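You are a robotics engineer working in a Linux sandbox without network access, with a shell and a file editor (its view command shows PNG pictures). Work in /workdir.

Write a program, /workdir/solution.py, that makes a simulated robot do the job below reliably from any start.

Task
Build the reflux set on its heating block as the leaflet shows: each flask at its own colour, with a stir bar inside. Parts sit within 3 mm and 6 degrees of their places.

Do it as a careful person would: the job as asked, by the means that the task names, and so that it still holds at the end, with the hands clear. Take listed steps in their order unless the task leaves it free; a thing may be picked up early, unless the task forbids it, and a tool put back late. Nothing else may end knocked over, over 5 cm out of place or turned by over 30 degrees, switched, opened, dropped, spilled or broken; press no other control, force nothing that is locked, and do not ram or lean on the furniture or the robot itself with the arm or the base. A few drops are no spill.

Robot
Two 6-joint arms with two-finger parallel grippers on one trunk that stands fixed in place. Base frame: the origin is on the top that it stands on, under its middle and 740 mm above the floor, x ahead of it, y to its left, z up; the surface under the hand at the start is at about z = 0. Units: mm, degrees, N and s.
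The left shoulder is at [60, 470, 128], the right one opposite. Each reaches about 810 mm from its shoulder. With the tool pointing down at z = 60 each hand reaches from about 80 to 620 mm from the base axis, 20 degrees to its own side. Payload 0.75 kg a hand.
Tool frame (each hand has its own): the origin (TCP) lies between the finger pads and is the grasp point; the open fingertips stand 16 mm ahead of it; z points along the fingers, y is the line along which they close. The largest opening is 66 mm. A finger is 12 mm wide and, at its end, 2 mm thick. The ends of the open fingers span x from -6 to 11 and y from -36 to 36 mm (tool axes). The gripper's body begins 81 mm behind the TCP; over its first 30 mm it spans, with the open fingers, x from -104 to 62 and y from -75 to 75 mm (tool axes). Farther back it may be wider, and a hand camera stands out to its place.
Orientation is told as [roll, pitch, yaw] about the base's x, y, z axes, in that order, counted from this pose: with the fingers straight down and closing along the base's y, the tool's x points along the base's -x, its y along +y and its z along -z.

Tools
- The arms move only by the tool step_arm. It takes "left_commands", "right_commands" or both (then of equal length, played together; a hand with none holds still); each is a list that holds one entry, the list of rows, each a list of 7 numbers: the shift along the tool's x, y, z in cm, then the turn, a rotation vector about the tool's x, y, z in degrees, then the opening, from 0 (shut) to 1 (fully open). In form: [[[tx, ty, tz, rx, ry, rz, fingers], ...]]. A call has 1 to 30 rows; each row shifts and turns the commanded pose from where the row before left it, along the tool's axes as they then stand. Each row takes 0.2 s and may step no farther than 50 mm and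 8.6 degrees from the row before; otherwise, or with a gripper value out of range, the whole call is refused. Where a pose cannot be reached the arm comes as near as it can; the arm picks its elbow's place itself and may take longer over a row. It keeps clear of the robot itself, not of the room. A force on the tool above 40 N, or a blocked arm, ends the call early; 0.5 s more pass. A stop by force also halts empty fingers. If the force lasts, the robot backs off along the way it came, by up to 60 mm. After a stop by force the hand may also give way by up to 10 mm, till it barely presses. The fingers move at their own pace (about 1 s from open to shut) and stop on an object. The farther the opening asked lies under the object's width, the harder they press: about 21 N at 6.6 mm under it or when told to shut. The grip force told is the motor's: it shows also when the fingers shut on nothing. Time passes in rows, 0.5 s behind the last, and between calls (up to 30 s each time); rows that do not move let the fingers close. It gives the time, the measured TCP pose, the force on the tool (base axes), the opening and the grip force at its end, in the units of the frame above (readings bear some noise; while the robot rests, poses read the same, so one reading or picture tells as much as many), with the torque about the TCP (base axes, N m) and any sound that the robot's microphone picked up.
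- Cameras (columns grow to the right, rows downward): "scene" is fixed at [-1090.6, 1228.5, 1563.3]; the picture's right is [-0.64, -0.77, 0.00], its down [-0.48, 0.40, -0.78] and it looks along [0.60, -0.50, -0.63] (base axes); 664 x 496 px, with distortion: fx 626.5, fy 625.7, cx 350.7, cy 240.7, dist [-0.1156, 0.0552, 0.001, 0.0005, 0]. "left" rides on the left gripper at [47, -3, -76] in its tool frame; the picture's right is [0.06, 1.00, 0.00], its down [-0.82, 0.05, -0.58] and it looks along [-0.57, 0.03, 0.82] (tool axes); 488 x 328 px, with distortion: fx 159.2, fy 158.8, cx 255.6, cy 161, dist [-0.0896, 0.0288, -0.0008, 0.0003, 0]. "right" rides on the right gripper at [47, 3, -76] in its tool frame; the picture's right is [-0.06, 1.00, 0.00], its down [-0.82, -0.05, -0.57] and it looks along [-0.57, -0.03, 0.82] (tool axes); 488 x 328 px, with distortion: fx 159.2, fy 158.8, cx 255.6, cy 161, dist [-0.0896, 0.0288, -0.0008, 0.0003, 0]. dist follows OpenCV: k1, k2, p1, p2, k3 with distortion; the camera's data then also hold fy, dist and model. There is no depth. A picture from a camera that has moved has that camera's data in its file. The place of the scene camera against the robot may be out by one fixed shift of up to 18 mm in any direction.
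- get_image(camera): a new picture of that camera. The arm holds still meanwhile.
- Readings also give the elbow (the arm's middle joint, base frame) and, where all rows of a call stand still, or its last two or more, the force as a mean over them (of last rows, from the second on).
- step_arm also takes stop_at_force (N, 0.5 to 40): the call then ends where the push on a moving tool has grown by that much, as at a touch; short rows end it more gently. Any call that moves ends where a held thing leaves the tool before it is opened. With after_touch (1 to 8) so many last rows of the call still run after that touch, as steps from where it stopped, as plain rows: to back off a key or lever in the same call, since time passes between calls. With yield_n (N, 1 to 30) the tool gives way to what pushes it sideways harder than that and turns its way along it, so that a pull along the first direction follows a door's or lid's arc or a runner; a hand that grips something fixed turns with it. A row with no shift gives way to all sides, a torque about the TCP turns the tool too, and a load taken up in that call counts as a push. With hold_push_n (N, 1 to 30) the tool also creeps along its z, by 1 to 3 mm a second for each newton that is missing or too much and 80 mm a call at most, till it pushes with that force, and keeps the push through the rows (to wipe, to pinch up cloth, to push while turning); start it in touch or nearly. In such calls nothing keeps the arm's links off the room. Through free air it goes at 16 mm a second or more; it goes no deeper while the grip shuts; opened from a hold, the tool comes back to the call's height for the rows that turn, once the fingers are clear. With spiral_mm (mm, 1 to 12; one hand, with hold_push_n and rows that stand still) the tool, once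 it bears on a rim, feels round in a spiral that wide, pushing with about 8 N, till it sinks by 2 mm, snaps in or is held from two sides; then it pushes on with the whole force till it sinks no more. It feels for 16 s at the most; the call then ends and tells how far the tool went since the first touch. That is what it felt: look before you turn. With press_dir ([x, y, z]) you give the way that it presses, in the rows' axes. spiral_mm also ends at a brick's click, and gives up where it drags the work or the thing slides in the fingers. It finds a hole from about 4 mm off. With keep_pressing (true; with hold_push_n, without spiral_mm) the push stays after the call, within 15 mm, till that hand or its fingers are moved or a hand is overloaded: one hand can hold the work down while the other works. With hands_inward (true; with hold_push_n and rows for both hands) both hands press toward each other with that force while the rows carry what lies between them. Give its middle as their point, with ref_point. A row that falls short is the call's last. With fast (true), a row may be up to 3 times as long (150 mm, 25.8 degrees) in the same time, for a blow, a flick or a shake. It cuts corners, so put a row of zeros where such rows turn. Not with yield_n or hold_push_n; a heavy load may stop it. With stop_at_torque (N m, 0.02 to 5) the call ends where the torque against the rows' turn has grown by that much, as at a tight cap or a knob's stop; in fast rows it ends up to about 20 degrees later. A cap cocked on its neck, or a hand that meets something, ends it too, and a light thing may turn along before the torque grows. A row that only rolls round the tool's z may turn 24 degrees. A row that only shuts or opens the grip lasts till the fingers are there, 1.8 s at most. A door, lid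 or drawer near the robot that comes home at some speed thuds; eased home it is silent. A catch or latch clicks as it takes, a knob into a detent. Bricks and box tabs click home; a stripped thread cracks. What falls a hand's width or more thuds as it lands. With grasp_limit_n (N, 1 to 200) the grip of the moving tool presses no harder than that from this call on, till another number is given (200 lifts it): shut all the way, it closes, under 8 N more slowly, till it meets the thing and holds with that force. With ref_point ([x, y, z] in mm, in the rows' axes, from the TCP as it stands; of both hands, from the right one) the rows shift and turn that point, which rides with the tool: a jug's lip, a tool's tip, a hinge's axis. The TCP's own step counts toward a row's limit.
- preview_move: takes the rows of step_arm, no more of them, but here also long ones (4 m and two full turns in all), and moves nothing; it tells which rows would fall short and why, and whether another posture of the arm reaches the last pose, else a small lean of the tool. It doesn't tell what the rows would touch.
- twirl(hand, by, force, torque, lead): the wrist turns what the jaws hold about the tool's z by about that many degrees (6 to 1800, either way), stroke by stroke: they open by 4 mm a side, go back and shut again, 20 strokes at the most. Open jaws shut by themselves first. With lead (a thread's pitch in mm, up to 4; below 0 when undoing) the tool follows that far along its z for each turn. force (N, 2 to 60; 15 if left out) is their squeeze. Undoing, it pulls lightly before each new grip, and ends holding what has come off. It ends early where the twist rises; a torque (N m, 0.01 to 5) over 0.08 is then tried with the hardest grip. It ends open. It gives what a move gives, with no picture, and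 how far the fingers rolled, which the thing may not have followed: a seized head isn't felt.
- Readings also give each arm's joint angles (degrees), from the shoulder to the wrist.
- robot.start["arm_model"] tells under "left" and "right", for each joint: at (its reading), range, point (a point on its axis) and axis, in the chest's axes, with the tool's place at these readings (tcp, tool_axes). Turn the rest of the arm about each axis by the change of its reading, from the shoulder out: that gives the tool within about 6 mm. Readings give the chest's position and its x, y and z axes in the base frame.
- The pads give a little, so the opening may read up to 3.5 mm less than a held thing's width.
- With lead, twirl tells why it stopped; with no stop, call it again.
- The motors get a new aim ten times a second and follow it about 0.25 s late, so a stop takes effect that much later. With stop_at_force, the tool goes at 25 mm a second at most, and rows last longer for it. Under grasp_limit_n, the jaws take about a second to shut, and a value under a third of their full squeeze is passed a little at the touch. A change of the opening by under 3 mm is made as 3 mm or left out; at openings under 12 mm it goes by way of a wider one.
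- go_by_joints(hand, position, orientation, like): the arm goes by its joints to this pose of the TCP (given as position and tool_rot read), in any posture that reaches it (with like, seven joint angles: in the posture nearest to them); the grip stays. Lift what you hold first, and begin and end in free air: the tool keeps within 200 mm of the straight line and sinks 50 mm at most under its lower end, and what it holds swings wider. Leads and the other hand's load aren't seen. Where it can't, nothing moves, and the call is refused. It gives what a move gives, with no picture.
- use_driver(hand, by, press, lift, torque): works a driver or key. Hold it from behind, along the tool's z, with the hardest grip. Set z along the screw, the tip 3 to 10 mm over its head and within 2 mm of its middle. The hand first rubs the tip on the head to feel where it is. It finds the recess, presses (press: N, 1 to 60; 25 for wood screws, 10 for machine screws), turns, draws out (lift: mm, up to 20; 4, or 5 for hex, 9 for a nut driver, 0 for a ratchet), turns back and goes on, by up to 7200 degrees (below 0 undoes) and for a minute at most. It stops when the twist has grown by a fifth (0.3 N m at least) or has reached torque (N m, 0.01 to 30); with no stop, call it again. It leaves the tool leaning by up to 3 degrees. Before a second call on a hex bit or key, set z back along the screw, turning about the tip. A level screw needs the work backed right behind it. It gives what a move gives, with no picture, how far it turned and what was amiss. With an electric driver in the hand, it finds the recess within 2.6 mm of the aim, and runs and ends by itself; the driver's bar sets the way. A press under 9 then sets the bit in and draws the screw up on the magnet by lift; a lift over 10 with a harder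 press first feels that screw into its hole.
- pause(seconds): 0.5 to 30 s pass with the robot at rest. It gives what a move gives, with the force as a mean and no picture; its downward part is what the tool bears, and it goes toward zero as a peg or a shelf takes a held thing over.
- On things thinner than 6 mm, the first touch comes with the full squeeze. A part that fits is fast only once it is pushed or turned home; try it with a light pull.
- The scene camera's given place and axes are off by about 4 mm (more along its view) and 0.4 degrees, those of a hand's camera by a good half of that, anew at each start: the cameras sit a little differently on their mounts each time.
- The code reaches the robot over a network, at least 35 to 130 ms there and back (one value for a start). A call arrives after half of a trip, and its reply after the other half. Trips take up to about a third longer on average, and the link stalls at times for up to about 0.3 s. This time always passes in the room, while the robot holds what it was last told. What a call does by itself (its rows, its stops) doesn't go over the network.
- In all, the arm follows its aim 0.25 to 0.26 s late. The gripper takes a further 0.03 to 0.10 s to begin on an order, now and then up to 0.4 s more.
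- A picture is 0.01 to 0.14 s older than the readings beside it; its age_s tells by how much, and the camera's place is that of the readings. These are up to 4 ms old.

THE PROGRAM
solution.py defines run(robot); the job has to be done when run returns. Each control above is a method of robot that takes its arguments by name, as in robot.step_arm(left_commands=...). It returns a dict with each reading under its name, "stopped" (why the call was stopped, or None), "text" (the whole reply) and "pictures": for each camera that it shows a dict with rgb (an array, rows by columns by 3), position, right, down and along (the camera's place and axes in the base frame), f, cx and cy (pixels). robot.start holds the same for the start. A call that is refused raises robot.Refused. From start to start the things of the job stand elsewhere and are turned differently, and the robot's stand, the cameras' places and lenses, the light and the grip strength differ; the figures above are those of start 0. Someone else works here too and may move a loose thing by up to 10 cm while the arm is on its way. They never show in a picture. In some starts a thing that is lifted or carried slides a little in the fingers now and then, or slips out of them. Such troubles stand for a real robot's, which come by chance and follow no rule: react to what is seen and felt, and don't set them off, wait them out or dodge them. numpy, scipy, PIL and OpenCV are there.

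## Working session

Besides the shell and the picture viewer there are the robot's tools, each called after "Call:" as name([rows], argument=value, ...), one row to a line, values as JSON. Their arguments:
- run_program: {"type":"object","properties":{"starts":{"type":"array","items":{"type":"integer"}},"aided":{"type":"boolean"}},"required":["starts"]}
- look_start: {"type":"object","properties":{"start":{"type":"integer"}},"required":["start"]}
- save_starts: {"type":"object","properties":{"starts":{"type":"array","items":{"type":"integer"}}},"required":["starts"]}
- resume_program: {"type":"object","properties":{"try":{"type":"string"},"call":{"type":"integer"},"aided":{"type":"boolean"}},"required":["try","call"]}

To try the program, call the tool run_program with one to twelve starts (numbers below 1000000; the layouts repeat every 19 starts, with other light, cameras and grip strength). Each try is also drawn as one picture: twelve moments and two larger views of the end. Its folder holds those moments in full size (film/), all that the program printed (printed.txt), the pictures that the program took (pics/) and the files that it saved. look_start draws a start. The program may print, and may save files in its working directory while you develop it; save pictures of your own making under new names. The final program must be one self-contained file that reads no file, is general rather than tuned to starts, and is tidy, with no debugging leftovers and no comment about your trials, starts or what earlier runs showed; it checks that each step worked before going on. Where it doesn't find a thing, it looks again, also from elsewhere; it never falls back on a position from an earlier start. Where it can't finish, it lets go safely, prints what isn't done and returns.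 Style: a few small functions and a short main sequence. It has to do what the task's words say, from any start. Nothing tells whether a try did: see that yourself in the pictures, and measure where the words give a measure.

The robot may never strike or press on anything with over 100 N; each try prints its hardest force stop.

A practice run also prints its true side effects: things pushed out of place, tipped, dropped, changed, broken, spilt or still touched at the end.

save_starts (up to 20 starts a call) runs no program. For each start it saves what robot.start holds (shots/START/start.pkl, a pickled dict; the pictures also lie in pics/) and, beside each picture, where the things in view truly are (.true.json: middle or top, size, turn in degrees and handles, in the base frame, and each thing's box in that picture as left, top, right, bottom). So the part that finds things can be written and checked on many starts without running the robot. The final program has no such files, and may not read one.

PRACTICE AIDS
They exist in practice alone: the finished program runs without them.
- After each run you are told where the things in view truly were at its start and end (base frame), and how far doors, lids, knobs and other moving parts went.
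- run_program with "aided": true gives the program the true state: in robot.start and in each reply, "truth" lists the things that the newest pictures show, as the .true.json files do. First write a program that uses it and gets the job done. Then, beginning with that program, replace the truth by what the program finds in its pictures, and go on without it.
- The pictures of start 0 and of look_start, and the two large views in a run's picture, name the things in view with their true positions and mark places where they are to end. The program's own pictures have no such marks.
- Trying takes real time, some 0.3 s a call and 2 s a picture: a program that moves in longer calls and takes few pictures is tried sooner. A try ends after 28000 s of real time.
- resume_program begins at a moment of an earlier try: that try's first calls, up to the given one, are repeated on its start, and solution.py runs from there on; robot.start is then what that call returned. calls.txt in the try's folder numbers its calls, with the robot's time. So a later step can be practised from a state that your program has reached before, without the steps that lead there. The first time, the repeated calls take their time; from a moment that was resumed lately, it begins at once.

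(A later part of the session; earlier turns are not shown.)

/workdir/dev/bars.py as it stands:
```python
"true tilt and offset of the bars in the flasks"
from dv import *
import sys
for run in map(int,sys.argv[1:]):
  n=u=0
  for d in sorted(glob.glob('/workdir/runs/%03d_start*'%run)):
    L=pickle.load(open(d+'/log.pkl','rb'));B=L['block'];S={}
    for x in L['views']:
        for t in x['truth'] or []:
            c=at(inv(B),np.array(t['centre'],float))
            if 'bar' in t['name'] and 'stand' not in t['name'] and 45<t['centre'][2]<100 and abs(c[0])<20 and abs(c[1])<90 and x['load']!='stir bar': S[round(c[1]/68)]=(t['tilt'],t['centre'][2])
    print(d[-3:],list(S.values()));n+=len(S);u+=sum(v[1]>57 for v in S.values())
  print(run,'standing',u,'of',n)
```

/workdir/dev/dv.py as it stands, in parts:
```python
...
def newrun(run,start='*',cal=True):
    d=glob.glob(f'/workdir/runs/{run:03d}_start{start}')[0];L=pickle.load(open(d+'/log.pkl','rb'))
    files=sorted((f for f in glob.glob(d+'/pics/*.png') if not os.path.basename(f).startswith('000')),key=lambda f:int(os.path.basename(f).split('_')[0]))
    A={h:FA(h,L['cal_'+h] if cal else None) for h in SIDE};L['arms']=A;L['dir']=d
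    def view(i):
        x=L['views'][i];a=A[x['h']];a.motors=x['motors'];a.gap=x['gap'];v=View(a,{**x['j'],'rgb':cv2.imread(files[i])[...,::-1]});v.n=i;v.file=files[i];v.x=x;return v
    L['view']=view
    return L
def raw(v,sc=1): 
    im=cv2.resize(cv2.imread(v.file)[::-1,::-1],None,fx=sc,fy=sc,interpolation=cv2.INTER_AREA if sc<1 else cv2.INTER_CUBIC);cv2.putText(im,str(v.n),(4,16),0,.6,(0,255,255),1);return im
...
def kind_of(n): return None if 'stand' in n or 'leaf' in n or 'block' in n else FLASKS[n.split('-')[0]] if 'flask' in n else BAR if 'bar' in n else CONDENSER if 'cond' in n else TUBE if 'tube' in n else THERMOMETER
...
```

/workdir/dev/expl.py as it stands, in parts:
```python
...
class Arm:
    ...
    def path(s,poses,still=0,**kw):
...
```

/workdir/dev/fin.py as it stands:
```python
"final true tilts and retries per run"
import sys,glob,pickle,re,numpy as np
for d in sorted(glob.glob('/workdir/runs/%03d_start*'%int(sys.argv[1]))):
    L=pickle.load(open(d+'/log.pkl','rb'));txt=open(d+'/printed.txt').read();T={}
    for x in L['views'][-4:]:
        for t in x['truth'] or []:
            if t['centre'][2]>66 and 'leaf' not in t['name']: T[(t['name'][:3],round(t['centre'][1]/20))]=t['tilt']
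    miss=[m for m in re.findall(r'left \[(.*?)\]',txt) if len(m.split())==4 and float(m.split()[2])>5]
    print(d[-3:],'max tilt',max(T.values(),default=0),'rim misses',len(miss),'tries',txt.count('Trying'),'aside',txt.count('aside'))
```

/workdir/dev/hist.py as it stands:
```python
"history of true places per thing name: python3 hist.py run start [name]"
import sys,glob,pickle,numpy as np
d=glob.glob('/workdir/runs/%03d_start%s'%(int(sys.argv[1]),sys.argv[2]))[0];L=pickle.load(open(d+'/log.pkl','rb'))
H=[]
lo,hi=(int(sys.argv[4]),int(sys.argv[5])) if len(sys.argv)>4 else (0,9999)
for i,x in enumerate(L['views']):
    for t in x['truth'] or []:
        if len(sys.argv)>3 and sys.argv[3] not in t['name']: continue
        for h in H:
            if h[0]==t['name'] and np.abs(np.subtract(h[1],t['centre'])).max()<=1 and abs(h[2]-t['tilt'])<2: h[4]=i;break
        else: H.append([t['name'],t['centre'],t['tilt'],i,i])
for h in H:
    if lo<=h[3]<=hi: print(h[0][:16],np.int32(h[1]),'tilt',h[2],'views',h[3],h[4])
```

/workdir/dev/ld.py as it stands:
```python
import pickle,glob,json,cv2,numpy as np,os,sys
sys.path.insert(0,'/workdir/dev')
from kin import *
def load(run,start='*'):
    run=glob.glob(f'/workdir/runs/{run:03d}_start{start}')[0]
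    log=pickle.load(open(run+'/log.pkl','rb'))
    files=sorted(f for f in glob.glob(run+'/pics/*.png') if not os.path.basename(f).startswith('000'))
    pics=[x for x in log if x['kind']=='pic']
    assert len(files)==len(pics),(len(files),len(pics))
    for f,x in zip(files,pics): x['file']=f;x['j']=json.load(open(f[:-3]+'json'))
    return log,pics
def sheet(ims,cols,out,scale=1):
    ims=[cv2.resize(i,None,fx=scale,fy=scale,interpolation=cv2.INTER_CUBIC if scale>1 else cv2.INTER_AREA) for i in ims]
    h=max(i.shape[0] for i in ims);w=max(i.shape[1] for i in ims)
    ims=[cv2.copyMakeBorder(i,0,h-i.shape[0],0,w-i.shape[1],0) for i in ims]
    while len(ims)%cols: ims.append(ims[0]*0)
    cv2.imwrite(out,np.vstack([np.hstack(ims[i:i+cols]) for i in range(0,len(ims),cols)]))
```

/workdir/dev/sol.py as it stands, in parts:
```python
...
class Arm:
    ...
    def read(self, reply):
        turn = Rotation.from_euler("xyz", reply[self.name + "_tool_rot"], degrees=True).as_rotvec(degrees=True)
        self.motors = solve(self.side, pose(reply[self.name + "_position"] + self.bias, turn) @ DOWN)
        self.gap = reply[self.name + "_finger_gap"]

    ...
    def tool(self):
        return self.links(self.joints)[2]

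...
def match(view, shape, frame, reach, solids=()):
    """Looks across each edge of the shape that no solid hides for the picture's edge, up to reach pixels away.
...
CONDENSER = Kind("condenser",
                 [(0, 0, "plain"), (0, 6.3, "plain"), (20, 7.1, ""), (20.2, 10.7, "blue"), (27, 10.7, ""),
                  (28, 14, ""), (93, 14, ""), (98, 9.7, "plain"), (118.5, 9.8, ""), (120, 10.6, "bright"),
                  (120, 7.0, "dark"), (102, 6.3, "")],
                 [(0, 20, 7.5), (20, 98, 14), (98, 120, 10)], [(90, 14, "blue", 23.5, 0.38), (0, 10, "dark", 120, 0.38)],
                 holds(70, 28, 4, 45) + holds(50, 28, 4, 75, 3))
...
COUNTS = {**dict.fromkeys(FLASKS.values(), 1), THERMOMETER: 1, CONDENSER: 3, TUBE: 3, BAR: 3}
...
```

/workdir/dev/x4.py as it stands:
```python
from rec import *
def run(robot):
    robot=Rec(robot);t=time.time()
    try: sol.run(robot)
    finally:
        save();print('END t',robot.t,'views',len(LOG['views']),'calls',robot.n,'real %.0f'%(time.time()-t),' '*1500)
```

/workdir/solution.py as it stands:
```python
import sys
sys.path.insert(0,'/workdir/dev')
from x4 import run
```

```bash
cd /workdir && cp versions/v1.py solution.py; cd dev; python3 bars.py 21; python3 fin.py 21; python3 hist.py 21 281 thermo | cut -c1-200 | head -20; grep -n -E "Trying|!!|aside|no side|Stopped" ../runs/021_start*/printed.txt | grep -v start281 | cut -c1-210; head -14 ../runs/021_start281/printed.txt
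```

```text
278 [(90, 54.0), (90, 54.0), (90, 54.0)]
279 [(90, 54.0), (90, 54.0), (90, 54.0)]
280 [(90, 54.0), (90, 54.0), (90, 54.0)]
281 [(92, 54.0), (90, 54.0), (90, 54.0)]
282 [(90, 54.0), (90, 54.0), (90, 54.0)]
283 [(90, 54.0), (92, 54.0), (90, 54.0)]
284 [(90, 54.0), (90, 54.0), (90, 54.0)]
285 [(90, 54.0), (90, 54.0), (90, 54.0)]
287 [(90, 54.0), (92, 54.0), (92, 54.0)]
288 [(92, 54.0), (90, 54.0), (90, 54.0)]
291 [(92, 54.0), (90, 54.0), (90, 54.0)]
292 [(90, 54.0), (0, 63.0), (90, 54.0)]
21 standing 1 of 36
278 max tilt 0 rim misses 7 tries 0 aside 0
279 max tilt 0 rim misses 0 tries 0 aside 0
280 max tilt 0 rim misses 0 tries 0 aside 0
281 max tilt 0 rim misses 0 tries 9 aside 0
282 max tilt 0 rim misses 7 tries 0 aside 0
283 max tilt 0 rim misses 0 tries 0 aside 0
284 max tilt 0 rim misses 1 tries 0 aside 0
285 max tilt 0 rim misses 1 tries 0 aside 0
287 max tilt 0 rim misses 2 tries 0 aside 0
288 max tilt 0 rim misses 3 tries 0 aside 0
291 max tilt 0 rim misses 2 tries 0 aside 0
292 max tilt 0 rim misses 1 tries 0 aside 0
dial thermometer [ 141 -268    9] tilt 77 views 0 134
dial thermometer [ 167 -227   31] tilt 180 views 135 136
dial thermometer [ 163 -227   31] tilt 180 views 137 784
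../runs/021_start282/printed.txt:37:   no side view
../runs/021_start283/printed.txt:51:!! 562.7 None ["left hand out of reach, approached as far as the arm can: row 4 (row 4: the arm would meet the robot's body; short by 5.0 mm and 6.0 degrees)"]
../runs/021_start287/printed.txt:40:   no side view
  loose red flask [351.71 305.91  33.66] 0 0.76
  loose blue flask [375.53 408.08  33.31] 0 0.74
  loose green flask [391.5   88.21  32.4 ] 0 0.80
  loose thermometer [ 151.22 -265.14    8.72] 76 0.67
  loose guard tube [361.06 -80.36  34.8 ] 1 0.56
  loose guard tube [ 280.86 -169.07   34.99] 0 0.53
  loose guard tube [ 277.92 -216.66   10.7 ] 90 0.56
  loose stir bar [142.96 113.12   4.18] 90 0.96
  loose stir bar [181.77 373.67  18.12] 0 0.76
  loose stir bar [294.86 242.25   4.12] 90 0.82
236 red flask left [351.71 305.91  33.66] view 64 call 152
   measure 0.82 moved [ 0.28 -0.14 -0.53]
   grasp 0.3 w 19/45 lean 40 [-0.47 -0.44 -0.76] view 66
   last 0.79 err [-0.33 -0.06 -0.72] [0.34 0.25 0.02] gap 18.0
```

View /workdir/runs/021_start281/film.png

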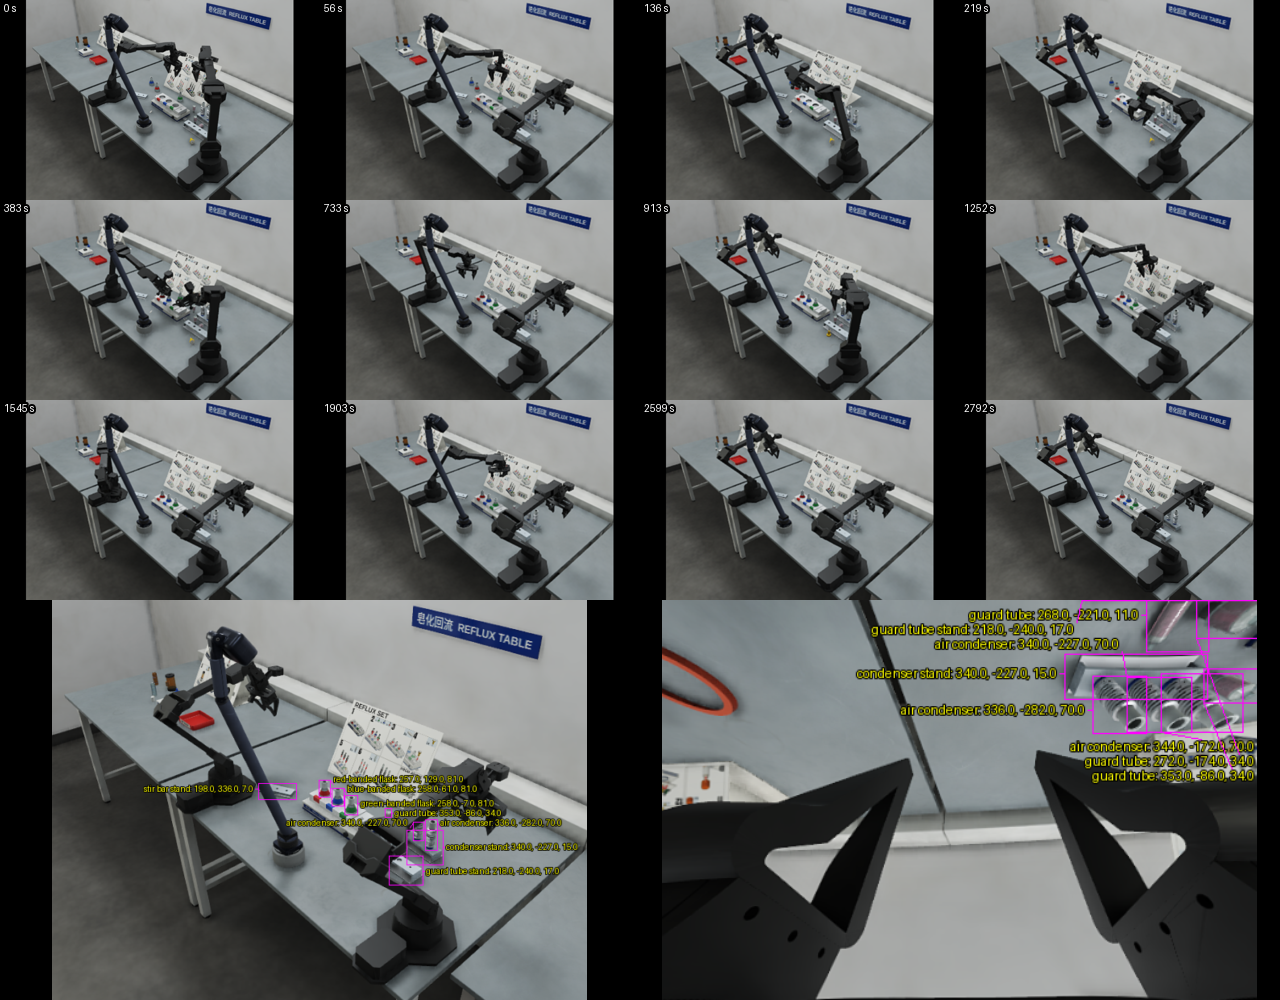

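```bash
cd /workdir/dev && cat hist.py; cat > moved.py <<'E'
"all changes of loose parts while not held"
from dv import *
import sys
for run in map(int,sys.argv[1:]):
  for d in sorted(glob.glob('/workdir/runs/%03d_start*'%run)):
    L=pickle.load(open(d+'/log.pkl','rb'));seen=[]
    for i,x in enumerate(L['views']):
        for t in x['truth'] or []:
            k=kind_of(t['name']);c=np.array(t['centre'],float)
            if k is None or c[2]>75 or (x['load'] and x['load']==k.name) or (45<c[2] and k is not CONDENSER): continue
            same=[s for s in seen if s[0]==t['name']]
            if not any(norm(s[1]-c)<6 for s in same):
                if len(same)>=COUNTS[k]:
                    s=min(same,key=lambda s:norm(s[1]-c));print(run,d[-3:],t['name'],'view',i,s[1],s[2],s[3],'->',c,t['tilt'],t['yaw'],'%.0f mm'%norm(s[1]-c))
                seen.append((t['name'],c,t['tilt'],t['yaw']))
E
python3 moved.py 16 17 18 19 21; python3 - <<'E'
from dv import *
L=newrun(21,281);o=[]
for i in (135,136,137,138,139,140):
    v=L['view'](i);o.append(raw(v));print(i,v.x['h'],v.x['t'],v.tool[:3,3],v.tool[:3,2])
cv2.imwrite('/tmp/a.png',np.vstack([np.hstack(o[:3]),np.hstack(o[3:])]))
E
```

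```text
"history of true places per thing name: python3 hist.py run start [name]"
import sys,glob,pickle,numpy as np
d=glob.glob('/workdir/runs/%03d_start%s'%(int(sys.argv[1]),sys.argv[2]))[0];L=pickle.load(open(d+'/log.pkl','rb'))
H=[]
lo,hi=(int(sys.argv[4]),int(sys.argv[5])) if len(sys.argv)>4 else (0,9999)
for i,x in enumerate(L['views']):
    for t in x['truth'] or []:
        if len(sys.argv)>3 and sys.argv[3] not in t['name']: continue
        for h in H:
            if h[0]==t['name'] and np.abs(np.subtract(h[1],t['centre'])).max()<=1 and abs(h[2]-t['tilt'])<2: h[4]=i;break
        else: H.append([t['name'],t['centre'],t['tilt'],i,i])
for h in H:
    if lo<=h[3]<=hi: print(h[0][:16],np.int32(h[1]),'tilt',h[2],'views',h[3],h[4])
16 213 short stir bar view 124 [147. 347.   4.] 90 174.0 -> [136. 226.   4.] 90 90.0 121 mm
16 213 dial thermometer view 133 [ 302. -378.    9.] 77 -164.0 -> [ 347. -398.    9.] 77 71.0 49 mm
17 219 blue-banded flask view 77 [538. 321.  34.] 0 -145.0 -> [599. 356.  34.] 0 -153.0 70 mm
17 220 blue-banded flask view 75 [266. 486.  34.] 0 -55.0 -> [327. 486.  34.] 0 -71.0 61 mm
17 225 short stir bar view 144 [275. 246.   4.] 90 -51.0 -> [226. 218.   4.] 90 166.0 56 mm
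17 226 blue-banded flask view 79 [302. 425.  34.] 0 88.0 -> [388. 391.  34.] 0 89.0 92 mm
18 230 short stir bar view 132 [155. 121.   4.] 90 110.0 -> [414. -73.   4.] 90 87.0 324 mm
18 230 dial thermometer view 132 [381. -88.   9.] 77 1.0 -> [368. -87.   9.] 77 40.0 13 mm
18 230 short stir bar view 188 [414. -73.   4.] 90 87.0 -> [ 455. -317.    4.] 90 89.0 247 mm
18 244 green-banded flask view 87 [439. 179.  34.] 0 -67.0 -> [419. 119.  34.] 0 -62.0 63 mm
18 244 short stir bar view 149 [121. 267.   4.] 90 -170.0 -> [178. 148.   4.] 92 -176.0 132 mm
18 245 red-banded flask view 66 [348. 269.  34.] 0 63.0 -> [287. 272.  34.] 0 75.0 61 mm
19 248 red-banded flask view 64 [291. 271.  34.] 0 -98.0 -> [313. 219.  34.] 0 -95.0 56 mm
19 252 green-banded flask view 89 [336. 270.  34.] 1 151.0 -> [338. 332.  34.] 0 149.0 62 mm
19 253 red-banded flask view 65 [325. 372.  34.] 0 -98.0 -> [411. 355.  34.] 0 -93.0 88 mm
19 253 short stir bar view 163 [216. 366.   4.] 90 -21.0 -> [197. 368.   4.] 90 161.0 19 mm
19 256 green-banded flask view 91 [360. 234.  34.] 0 23.0 -> [357. 160.  34.] 0 23.0 74 mm
19 257 blue-banded flask view 76 [538. 321.  34.] 0 -145.0 -> [477. 261.  34.] 0 -149.0 86 mm
19 263 short stir bar view 109 [121. 267.   4.] 90 -170.0 -> [122. 199.   4.] 90 91.0 68 mm
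21 281 dial thermometer view 135 [ 141. -268.    9.] 77 -18.0 -> [ 167. -227.   31.] 180 -38.0 53 mm
135 right 688.7 [ 153.99 -263.62   59.72] [-0.41 -0.11 -0.9 ]
136 right 694.4 [ 133.01 -235.     50.19] [ 0.12 -0.23 -0.97]
137 left 703.2 [279.8  170.08 166.59] [ 0.   -0.5  -0.87]
138 left 707.2 [282.53  86.53 188.36] [-0.  0. -1.]
139 left 710.9 [431.74 132.59 184.33] [ 0.   -0.25 -0.97]
140 left 715.0 [385.08  74.17 182.89] [ 0.25  0.07 -0.97]
```

View /tmp/a.png

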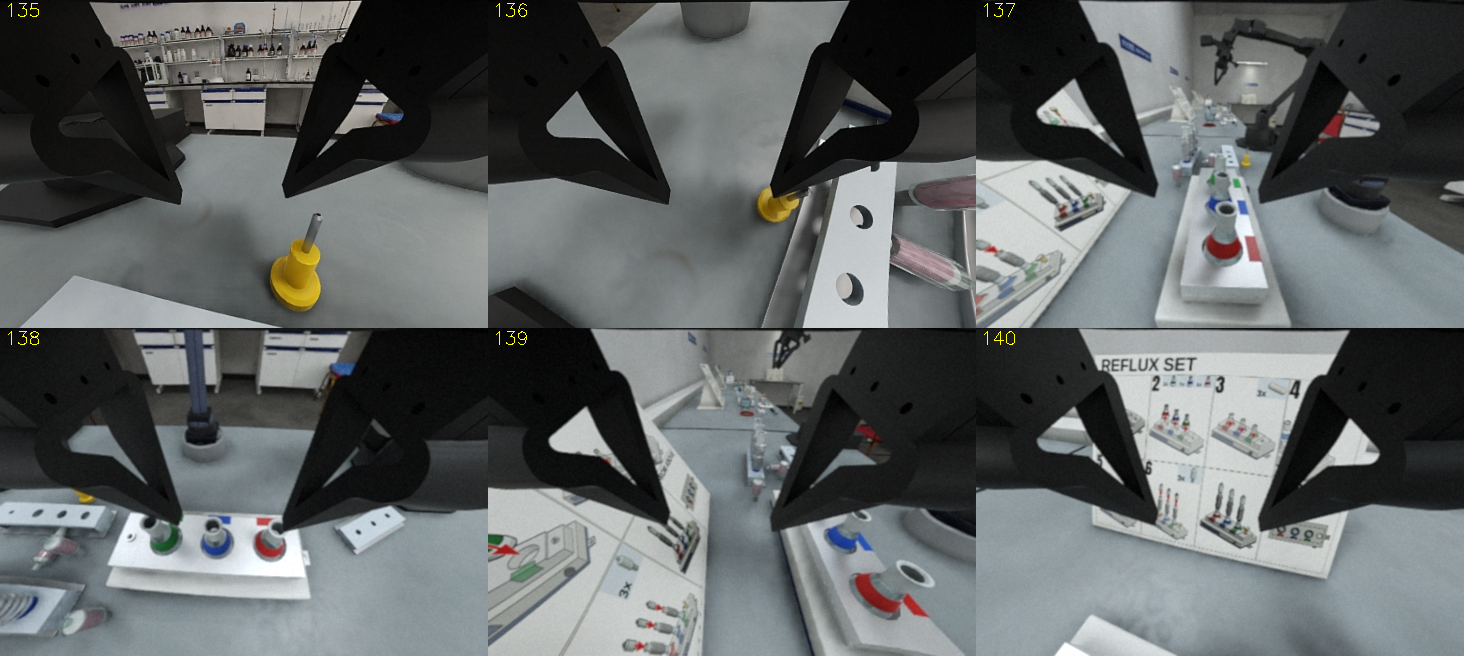

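```bash
cd /workdir/dev && python3 - <<'E'
import glob,json,os,cv2,numpy as np
d='/workdir/runs/020_start269';J=sorted(glob.glob(d+'/pics/*.json'),key=lambda f:int(os.path.basename(f).split('_')[0]))
P=[(f,json.load(open(f))) for f in J];k=[i for i in range(100,len(P)-12) if all('left' in P[j][0] for j in range(i,i+12))][0]
o=[]
for i in list(range(k-8,k))+[i for i in range(k+12,k+70) if 'right' in P[i][0] and np.hypot(P[i][1]['position'][0]-390,P[i][1]['position'][1]+190)<140 and P[i][1]['position'][2]<235][:4]:
    im=cv2.imread(P[i][0][:-4]+'png')[::-1,::-1].copy();cv2.putText(im,os.path.basename(P[i][0]),(4,16),0,.6,(0,255,255),1);o.append(cv2.resize(im,None,fx=.75,fy=.75,interpolation=cv2.INTER_AREA))
o+=[o[0]*0]*(-len(o)%4)
cv2.imwrite('/tmp/a.png',np.vstack([np.hstack(o[i:i+4]) for i in range(0,len(o),4)]))
E
```

```text
(no output)
```

View /tmp/a.png

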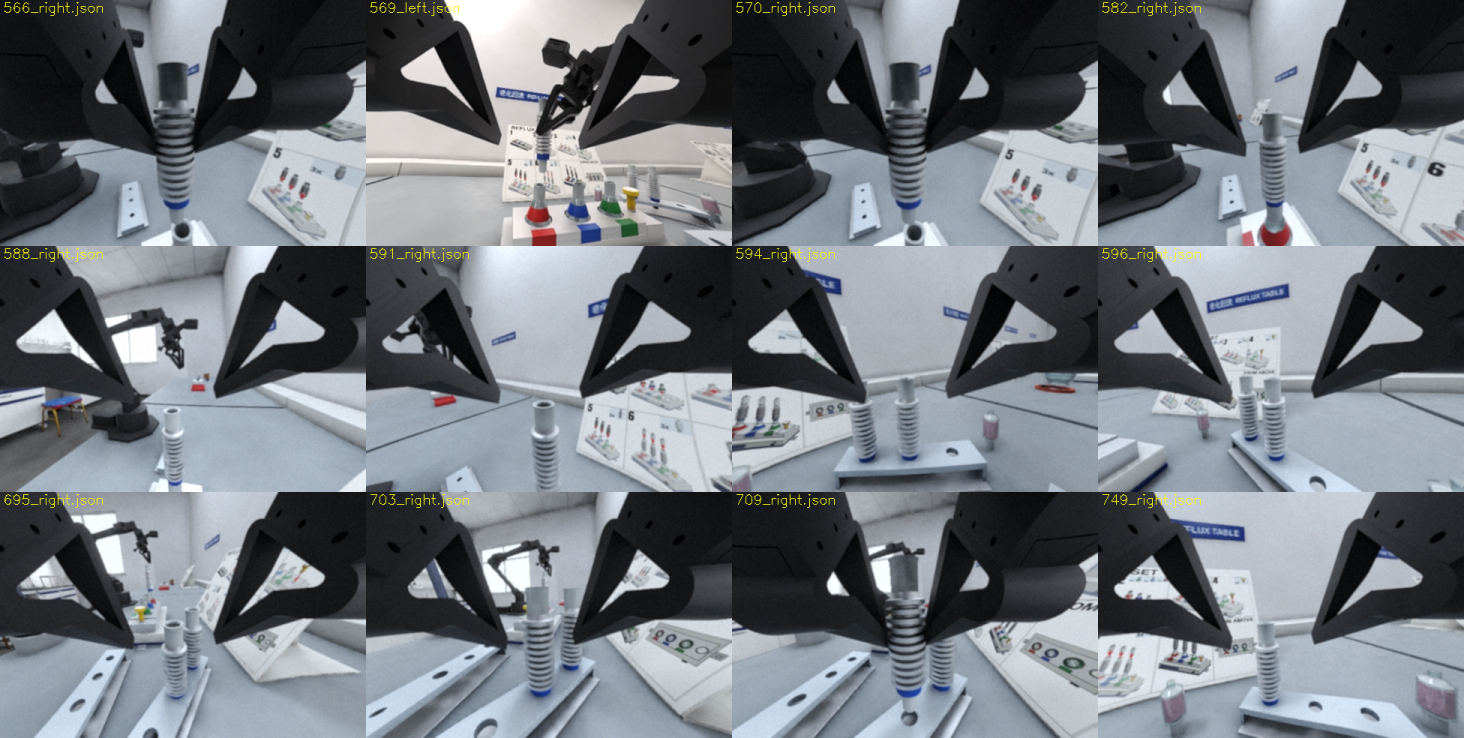

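```bash
cd /workdir/dev && cat > margins.py <<'E'
"shares of the checks per kind"
import sys,glob,re,numpy as np
R={}
for run in map(int,sys.argv[1:]):
  for d in sorted(glob.glob('/workdir/runs/%03d_start*'%run)):
    k=None
    for l in open(d+'/printed.txt'):
        m=re.match(r'\d+ (.*?) (left|right) \[',l)
        if m: k=m[1].split()[-1]
        m=re.match(r'  loose (.*?) \[.*\] (\d+) (\S+)',l)
        if m: R.setdefault(('survey',m[1].split()[-1]),[]).append((float(m[3]),d[-3:]))
        for w in('measure','last','inspect','host','grip2'):
            m=re.match(r'\s+%s (\d\.\d\d)'%w,l)
            if m: R.setdefault((w,k),[]).append((float(m[1]),d[-3:]))
        m=re.match(r'\s+inspect \S+ foot \[(.*)\] tilt (\S+)',l)
        if m: e=np.array(m[1].split(),float);R.setdefault(('~z',k),[]).append((-abs(e[2]),d[-3:]));R.setdefault(('~err',k),[]).append((-round(np.linalg.norm(e),1),d[-3:]));R.setdefault(('~tilt',k),[]).append((-float(m[2]),d[-3:]))
for k in sorted(R): r=sorted(R[k]);print(*k,len(r),'med',r[len(r)//2][0],' '.join('%.2f(%s)'%x for x in r[:8 if k[0] in('measure',) else 5]))
E
python3 margins.py 18 19 21
```

```text
grip2 bar 118 med 0.74 0.25(236) 0.28(284) 0.40(279) 0.42(248) 0.42(292)
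grip2 condenser 124 med 0.7 0.24(285) 0.29(234) 0.35(235) 0.36(258) 0.36(292)
grip2 flask 120 med 0.77 0.29(284) 0.62(258) 0.64(235) 0.66(240) 0.66(246)
grip2 thermometer 61 med 0.61 0.47(255) 0.51(287) 0.52(240) 0.52(292) 0.53(241)
grip2 tube 104 med 0.61 0.40(283) 0.42(278) 0.42(285) 0.43(231) 0.44(249)
host bar 118 med 0.65 0.42(279) 0.43(230) 0.43(279) 0.44(246) 0.44(280)
host condenser 124 med 0.6 0.00(252) 0.00(278) 0.00(278) 0.00(278) 0.00(278)
host flask 125 med 0.86 0.71(236) 0.72(231) 0.73(231) 0.74(256) 0.75(231)
host thermometer 61 med 0.84 0.75(246) 0.76(278) 0.77(243) 0.77(246) 0.77(257)
host tube 104 med 0.66 0.00(241) 0.00(258) 0.46(257) 0.47(257) 0.49(253)
inspect condenser 102 med 0.68 0.54(287) 0.55(263) 0.56(287) 0.59(234) 0.60(251)
inspect flask 108 med 0.71 0.58(279) 0.62(244) 0.62(244) 0.63(240) 0.63(284)
inspect thermometer 34 med 0.62 0.47(246) 0.52(251) 0.52(258) 0.54(257) 0.54(283)
inspect tube 102 med 0.66 0.50(284) 0.51(246) 0.51(246) 0.53(234) 0.54(288)
last bar 114 med 1.0 0.15(234) 0.30(261) 0.33(230) 0.42(243) 0.45(234)
last condenser 102 med 0.82 0.30(231) 0.33(231) 0.35(235) 0.35(236) 0.38(230)
last flask 108 med 0.77 0.58(244) 0.58(244) 0.63(256) 0.64(235) 0.67(261)
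last thermometer 34 med 0.7 0.53(278) 0.54(261) 0.56(240) 0.57(263) 0.59(235)
last tube 102 med 0.76 0.55(261) 0.57(243) 0.57(292) 0.59(241) 0.59(287)
measure bar 121 med 0.96 0.13(253) 0.20(244) 0.25(244) 0.39(261) 0.43(244) 0.55(244) 0.62(244) 0.71(261)
measure condenser 102 med 0.64 0.48(246) 0.48(248) 0.48(249) 0.48(287) 0.49(261) 0.51(283) 0.52(255) 0.52(256)
measure flask 115 med 0.78 0.00(257) 0.06(245) 0.08(252) 0.08(253) 0.10(244) 0.10(248) 0.10(256) 0.67(244)
measure thermometer 35 med 0.68 0.08(281) 0.52(246) 0.59(288) 0.60(291) 0.61(284) 0.62(234) 0.62(251) 0.62(253)
measure tube 102 med 0.63 0.46(278) 0.47(287) 0.52(283) 0.53(246) 0.53(253) 0.54(255) 0.55(241) 0.55(245)
survey bar 116 med 0.88 0.42(244) 0.46(244) 0.62(243) 0.62(244) 0.62(249)
survey flask 115 med 0.79 0.63(244) 0.65(244) 0.69(264) 0.70(240) 0.70(261)
survey thermometer 37 med 0.64 0.47(246) 0.49(284) 0.55(257) 0.56(263) 0.57(248)
survey tube 108 med 0.56 0.31(283) 0.38(245) 0.38(257) 0.40(246) 0.41(245)
~err condenser 102 med -1.9 -4.00(278) -3.30(245) -3.10(245) -3.10(246) -3.00(283)
~err flask 108 med -1.3 -2.20(244) -2.10(235) -2.10(285) -2.00(236) -2.00(244)
~err thermometer 34 med -1.2 -2.90(257) -2.00(246) -2.00(263) -1.90(287) -1.80(256)
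~err tube 102 med -1.8 -3.40(231) -3.30(255) -3.20(251) -3.00(278) -3.00(279)
~tilt condenser 102 med -0.3 -0.80(230) -0.80(234) -0.80(283) -0.80(283) -0.70(245)
~tilt flask 108 med -0.4 -1.20(231) -0.90(231) -0.80(230) -0.80(280) -0.80(284)
~tilt thermometer 34 med -0.8 -2.90(257) -1.80(234) -1.80(263) -1.70(258) -1.60(249)
~tilt tube 102 med -1.8 -4.10(278) -3.90(258) -3.80(230) -3.70(288) -3.40(251)
~z condenser 102 med -0.24 -1.17(287) -1.05(257) -0.97(253) -0.92(231) -0.92(249)
~z flask 108 med -0.18 -0.82(249) -0.76(264) -0.70(253) -0.63(257) -0.60(236)
~z thermometer 34 med -0.28 -0.91(257) -0.82(245) -0.71(285) -0.70(251) -0.56(248)
~z tube 102 med -0.51 -1.28(287) -1.25(258) -1.21(231) -1.17(245) -1.14(257)
```

```bash
cd /workdir/dev && cat > misses.py <<'E'
"insertions with rim misses"
import sys,glob,re
for run in map(int,sys.argv[1:]):
  for d in sorted(glob.glob('/workdir/runs/%03d_start*'%run)):
    for blk in re.split(r'\n(?=\d+ [a-z])',open(d+'/printed.txt').read()):
        n=len(re.findall(r'\n   left ',blk))
        if n>2: print(d[-3:],n,blk.split('\n')[0])
E
python3 misses.py 18 19 21; for s in 278 282; do python3 - <<E
import re
for blk in re.split(r'\n(?=\d+ [a-z])',open('/workdir/runs/021_start$s/printed.txt').read()):
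    if len(re.findall(r'\n   left ',blk))>4: print('\n'.join(l[:150] for l in blk.split('\n')))
E
done
```

```text
231 4 672 thermometer right [ 197.18 -105.47    8.06] view 134 call 411
240 5 784 condenser right [ 399.59 -112.46   69.13] view 144 call 461
246 3 754 condenser right [ 379.92 -298.6    68.32] view 142 call 441
249 3 609 stir bar left [111.35 284.96   5.06] view 121 call 358
249 6 788 condenser right [ 434.08 -152.38   69.44] view 150 call 471
257 4 862 thermometer right [ 103.25 -119.33    9.53] view 181 call 522
258 3 632 stir bar left [ 78.05 276.36   4.3 ] view 121 call 368
278 4 723 thermometer right [ 218.21 -291.14   39.76] view 129 call 408
278 4 840 condenser right [ 398.48 -111.93   69.1 ] view 151 call 492
282 6 652 thermometer right [  45.94 -268.71    8.6 ] view 127 call 384
288 4 703 thermometer right [ 194.91 -106.13    7.88] view 130 call 401
652 thermometer right [  45.94 -268.71    8.6 ] view 127 call 384
   measure 0.78 moved [-0.4  -0.03 -0.83]
   grasp 1.5 w 28/54 lean 55 [-0.37  0.01 -0.93] view 129
   last 0.61 err [ 0.32  0.64 -1.17] [-0.08  0.36  0.  ] gap 26.0
   grip1 0.63 [ 1.16  0.38 -0.07] 1.1
   place 0.5 [ 0.72  0.42 -0.55] [ 74.  13. 105. -71.  38.  95.] view 131
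   host 0.80 moved [ 0.21  0.01 -0.26] side 0.85 off [0.98 0.26 0.24] from [-137.68  172.26  -41.03]
   grip2 0.59 [ 0.2  -1.13 -1.25] 1.0 slid 0.57 [ 0.18 -1.12 -1.23] 0.9
   left [ 1.04  1.99 24.22  0.  ]
   host 0.80 moved [ 0.22  0.05 -0.29] side 0.88 off [0.73 0.72 0.95] from [-140.7   173.86  -40.18]
   grip2 0.61 [-0.43  0.58 -0.91] 0.3
   left [ 0.58  2.48 25.64  0.  ]
   host 0.81 moved [ 0.19  0.06 -0.33] side 0.86 off [1.02 0.54 0.61] from [-141.84  173.8   -38.89]
   grip2 0.65 [ 1.11 -0.35 -1.09] 1.6
   left [ 1.52  1.15 23.94  0.  ]
   host 0.82 moved [ 0.18  0.03 -0.35] side 0.88 off [1.25 0.61 0.85] from [-141.78  172.32  -35.42]
   grip2 0.62 [ 1.34 -0.2  -2.23] 2.5
   left [ 2.73  1.93 23.09  0.  ]
   host 0.82 moved [ 0.19  0.02 -0.37] side 0.86 off [1.05 0.8  0.6 ] from [-145.99  173.66  -27.09]
   grip2 0.61 [ 0.17  0.21 -0.7 ] 0.8
   left [ 0.53  0.56 24.31  0.  ]
   host 0.81 moved [ 0.22  0.01 -0.41] side 0.84 off [1.08 0.71 1.  ] from [-146.1   173.    -26.03]
   grip2 0.66 [ 0.37  0.09 -0.27] 0.3
   left [0.59 1.3  1.01 0.  ]
   inspect 0.67 foot [0.99 0.03 0.26] tilt 0.6
```

```bash
cd /workdir && ls && ls versions src dev | head -120 && wc -l src/*.py solution.py && diff solution.py versions/v1.py && echo same
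```

```text
__pycache__
build.sh
dev
final.sh
geo.py
lay.py
par.sh
par2.sh
pics
runs
shots
solution.py
src
start0
v
versions
dev:
__pycache__
bars.py
bench
blk.py
blk2.py
blkall.py
blocks.json
cal3.pkl
cam.py
cands.py
chk.py
close.py
dv.py
expl.py
fake.py
fin.py
final.py
fit3.pkl
fitall.pkl
fric.py
hist.py
kerr.py
kerr2.py
kin.py
ld.py
leaf.py
margins.py
misses.py
moved.py
necks.py
prof.py
rec.py
slides.py
sol.py
src_run17
stub.py
t.py
t2.py
t3.py
t_back.py
t_barf.py
t_detect.py
t_grip.py
t_grip2.py
t_low.py
t_plan.py
t_spot.py
tb.py
top.py
truth.json
tune.py
x1.py
x2.py
x3.py
x4.py

src:
a_core.py
b_arm.py
c_view.py
d_parts.py
e_plan.py
f_find.py
g_job.py
h_hands.py
i_moves.py
j_main.py

versions:
src_v1
v1.py
   100 src/a_core.py
   122 src/b_arm.py
   240 src/c_view.py
   175 src/d_parts.py
   157 src/e_plan.py
   124 src/f_find.py
   127 src/g_job.py
    60 src/h_hands.py
   267 src/i_moves.py
    97 src/j_main.py
  1436 solution.py
  2905 total
same
```

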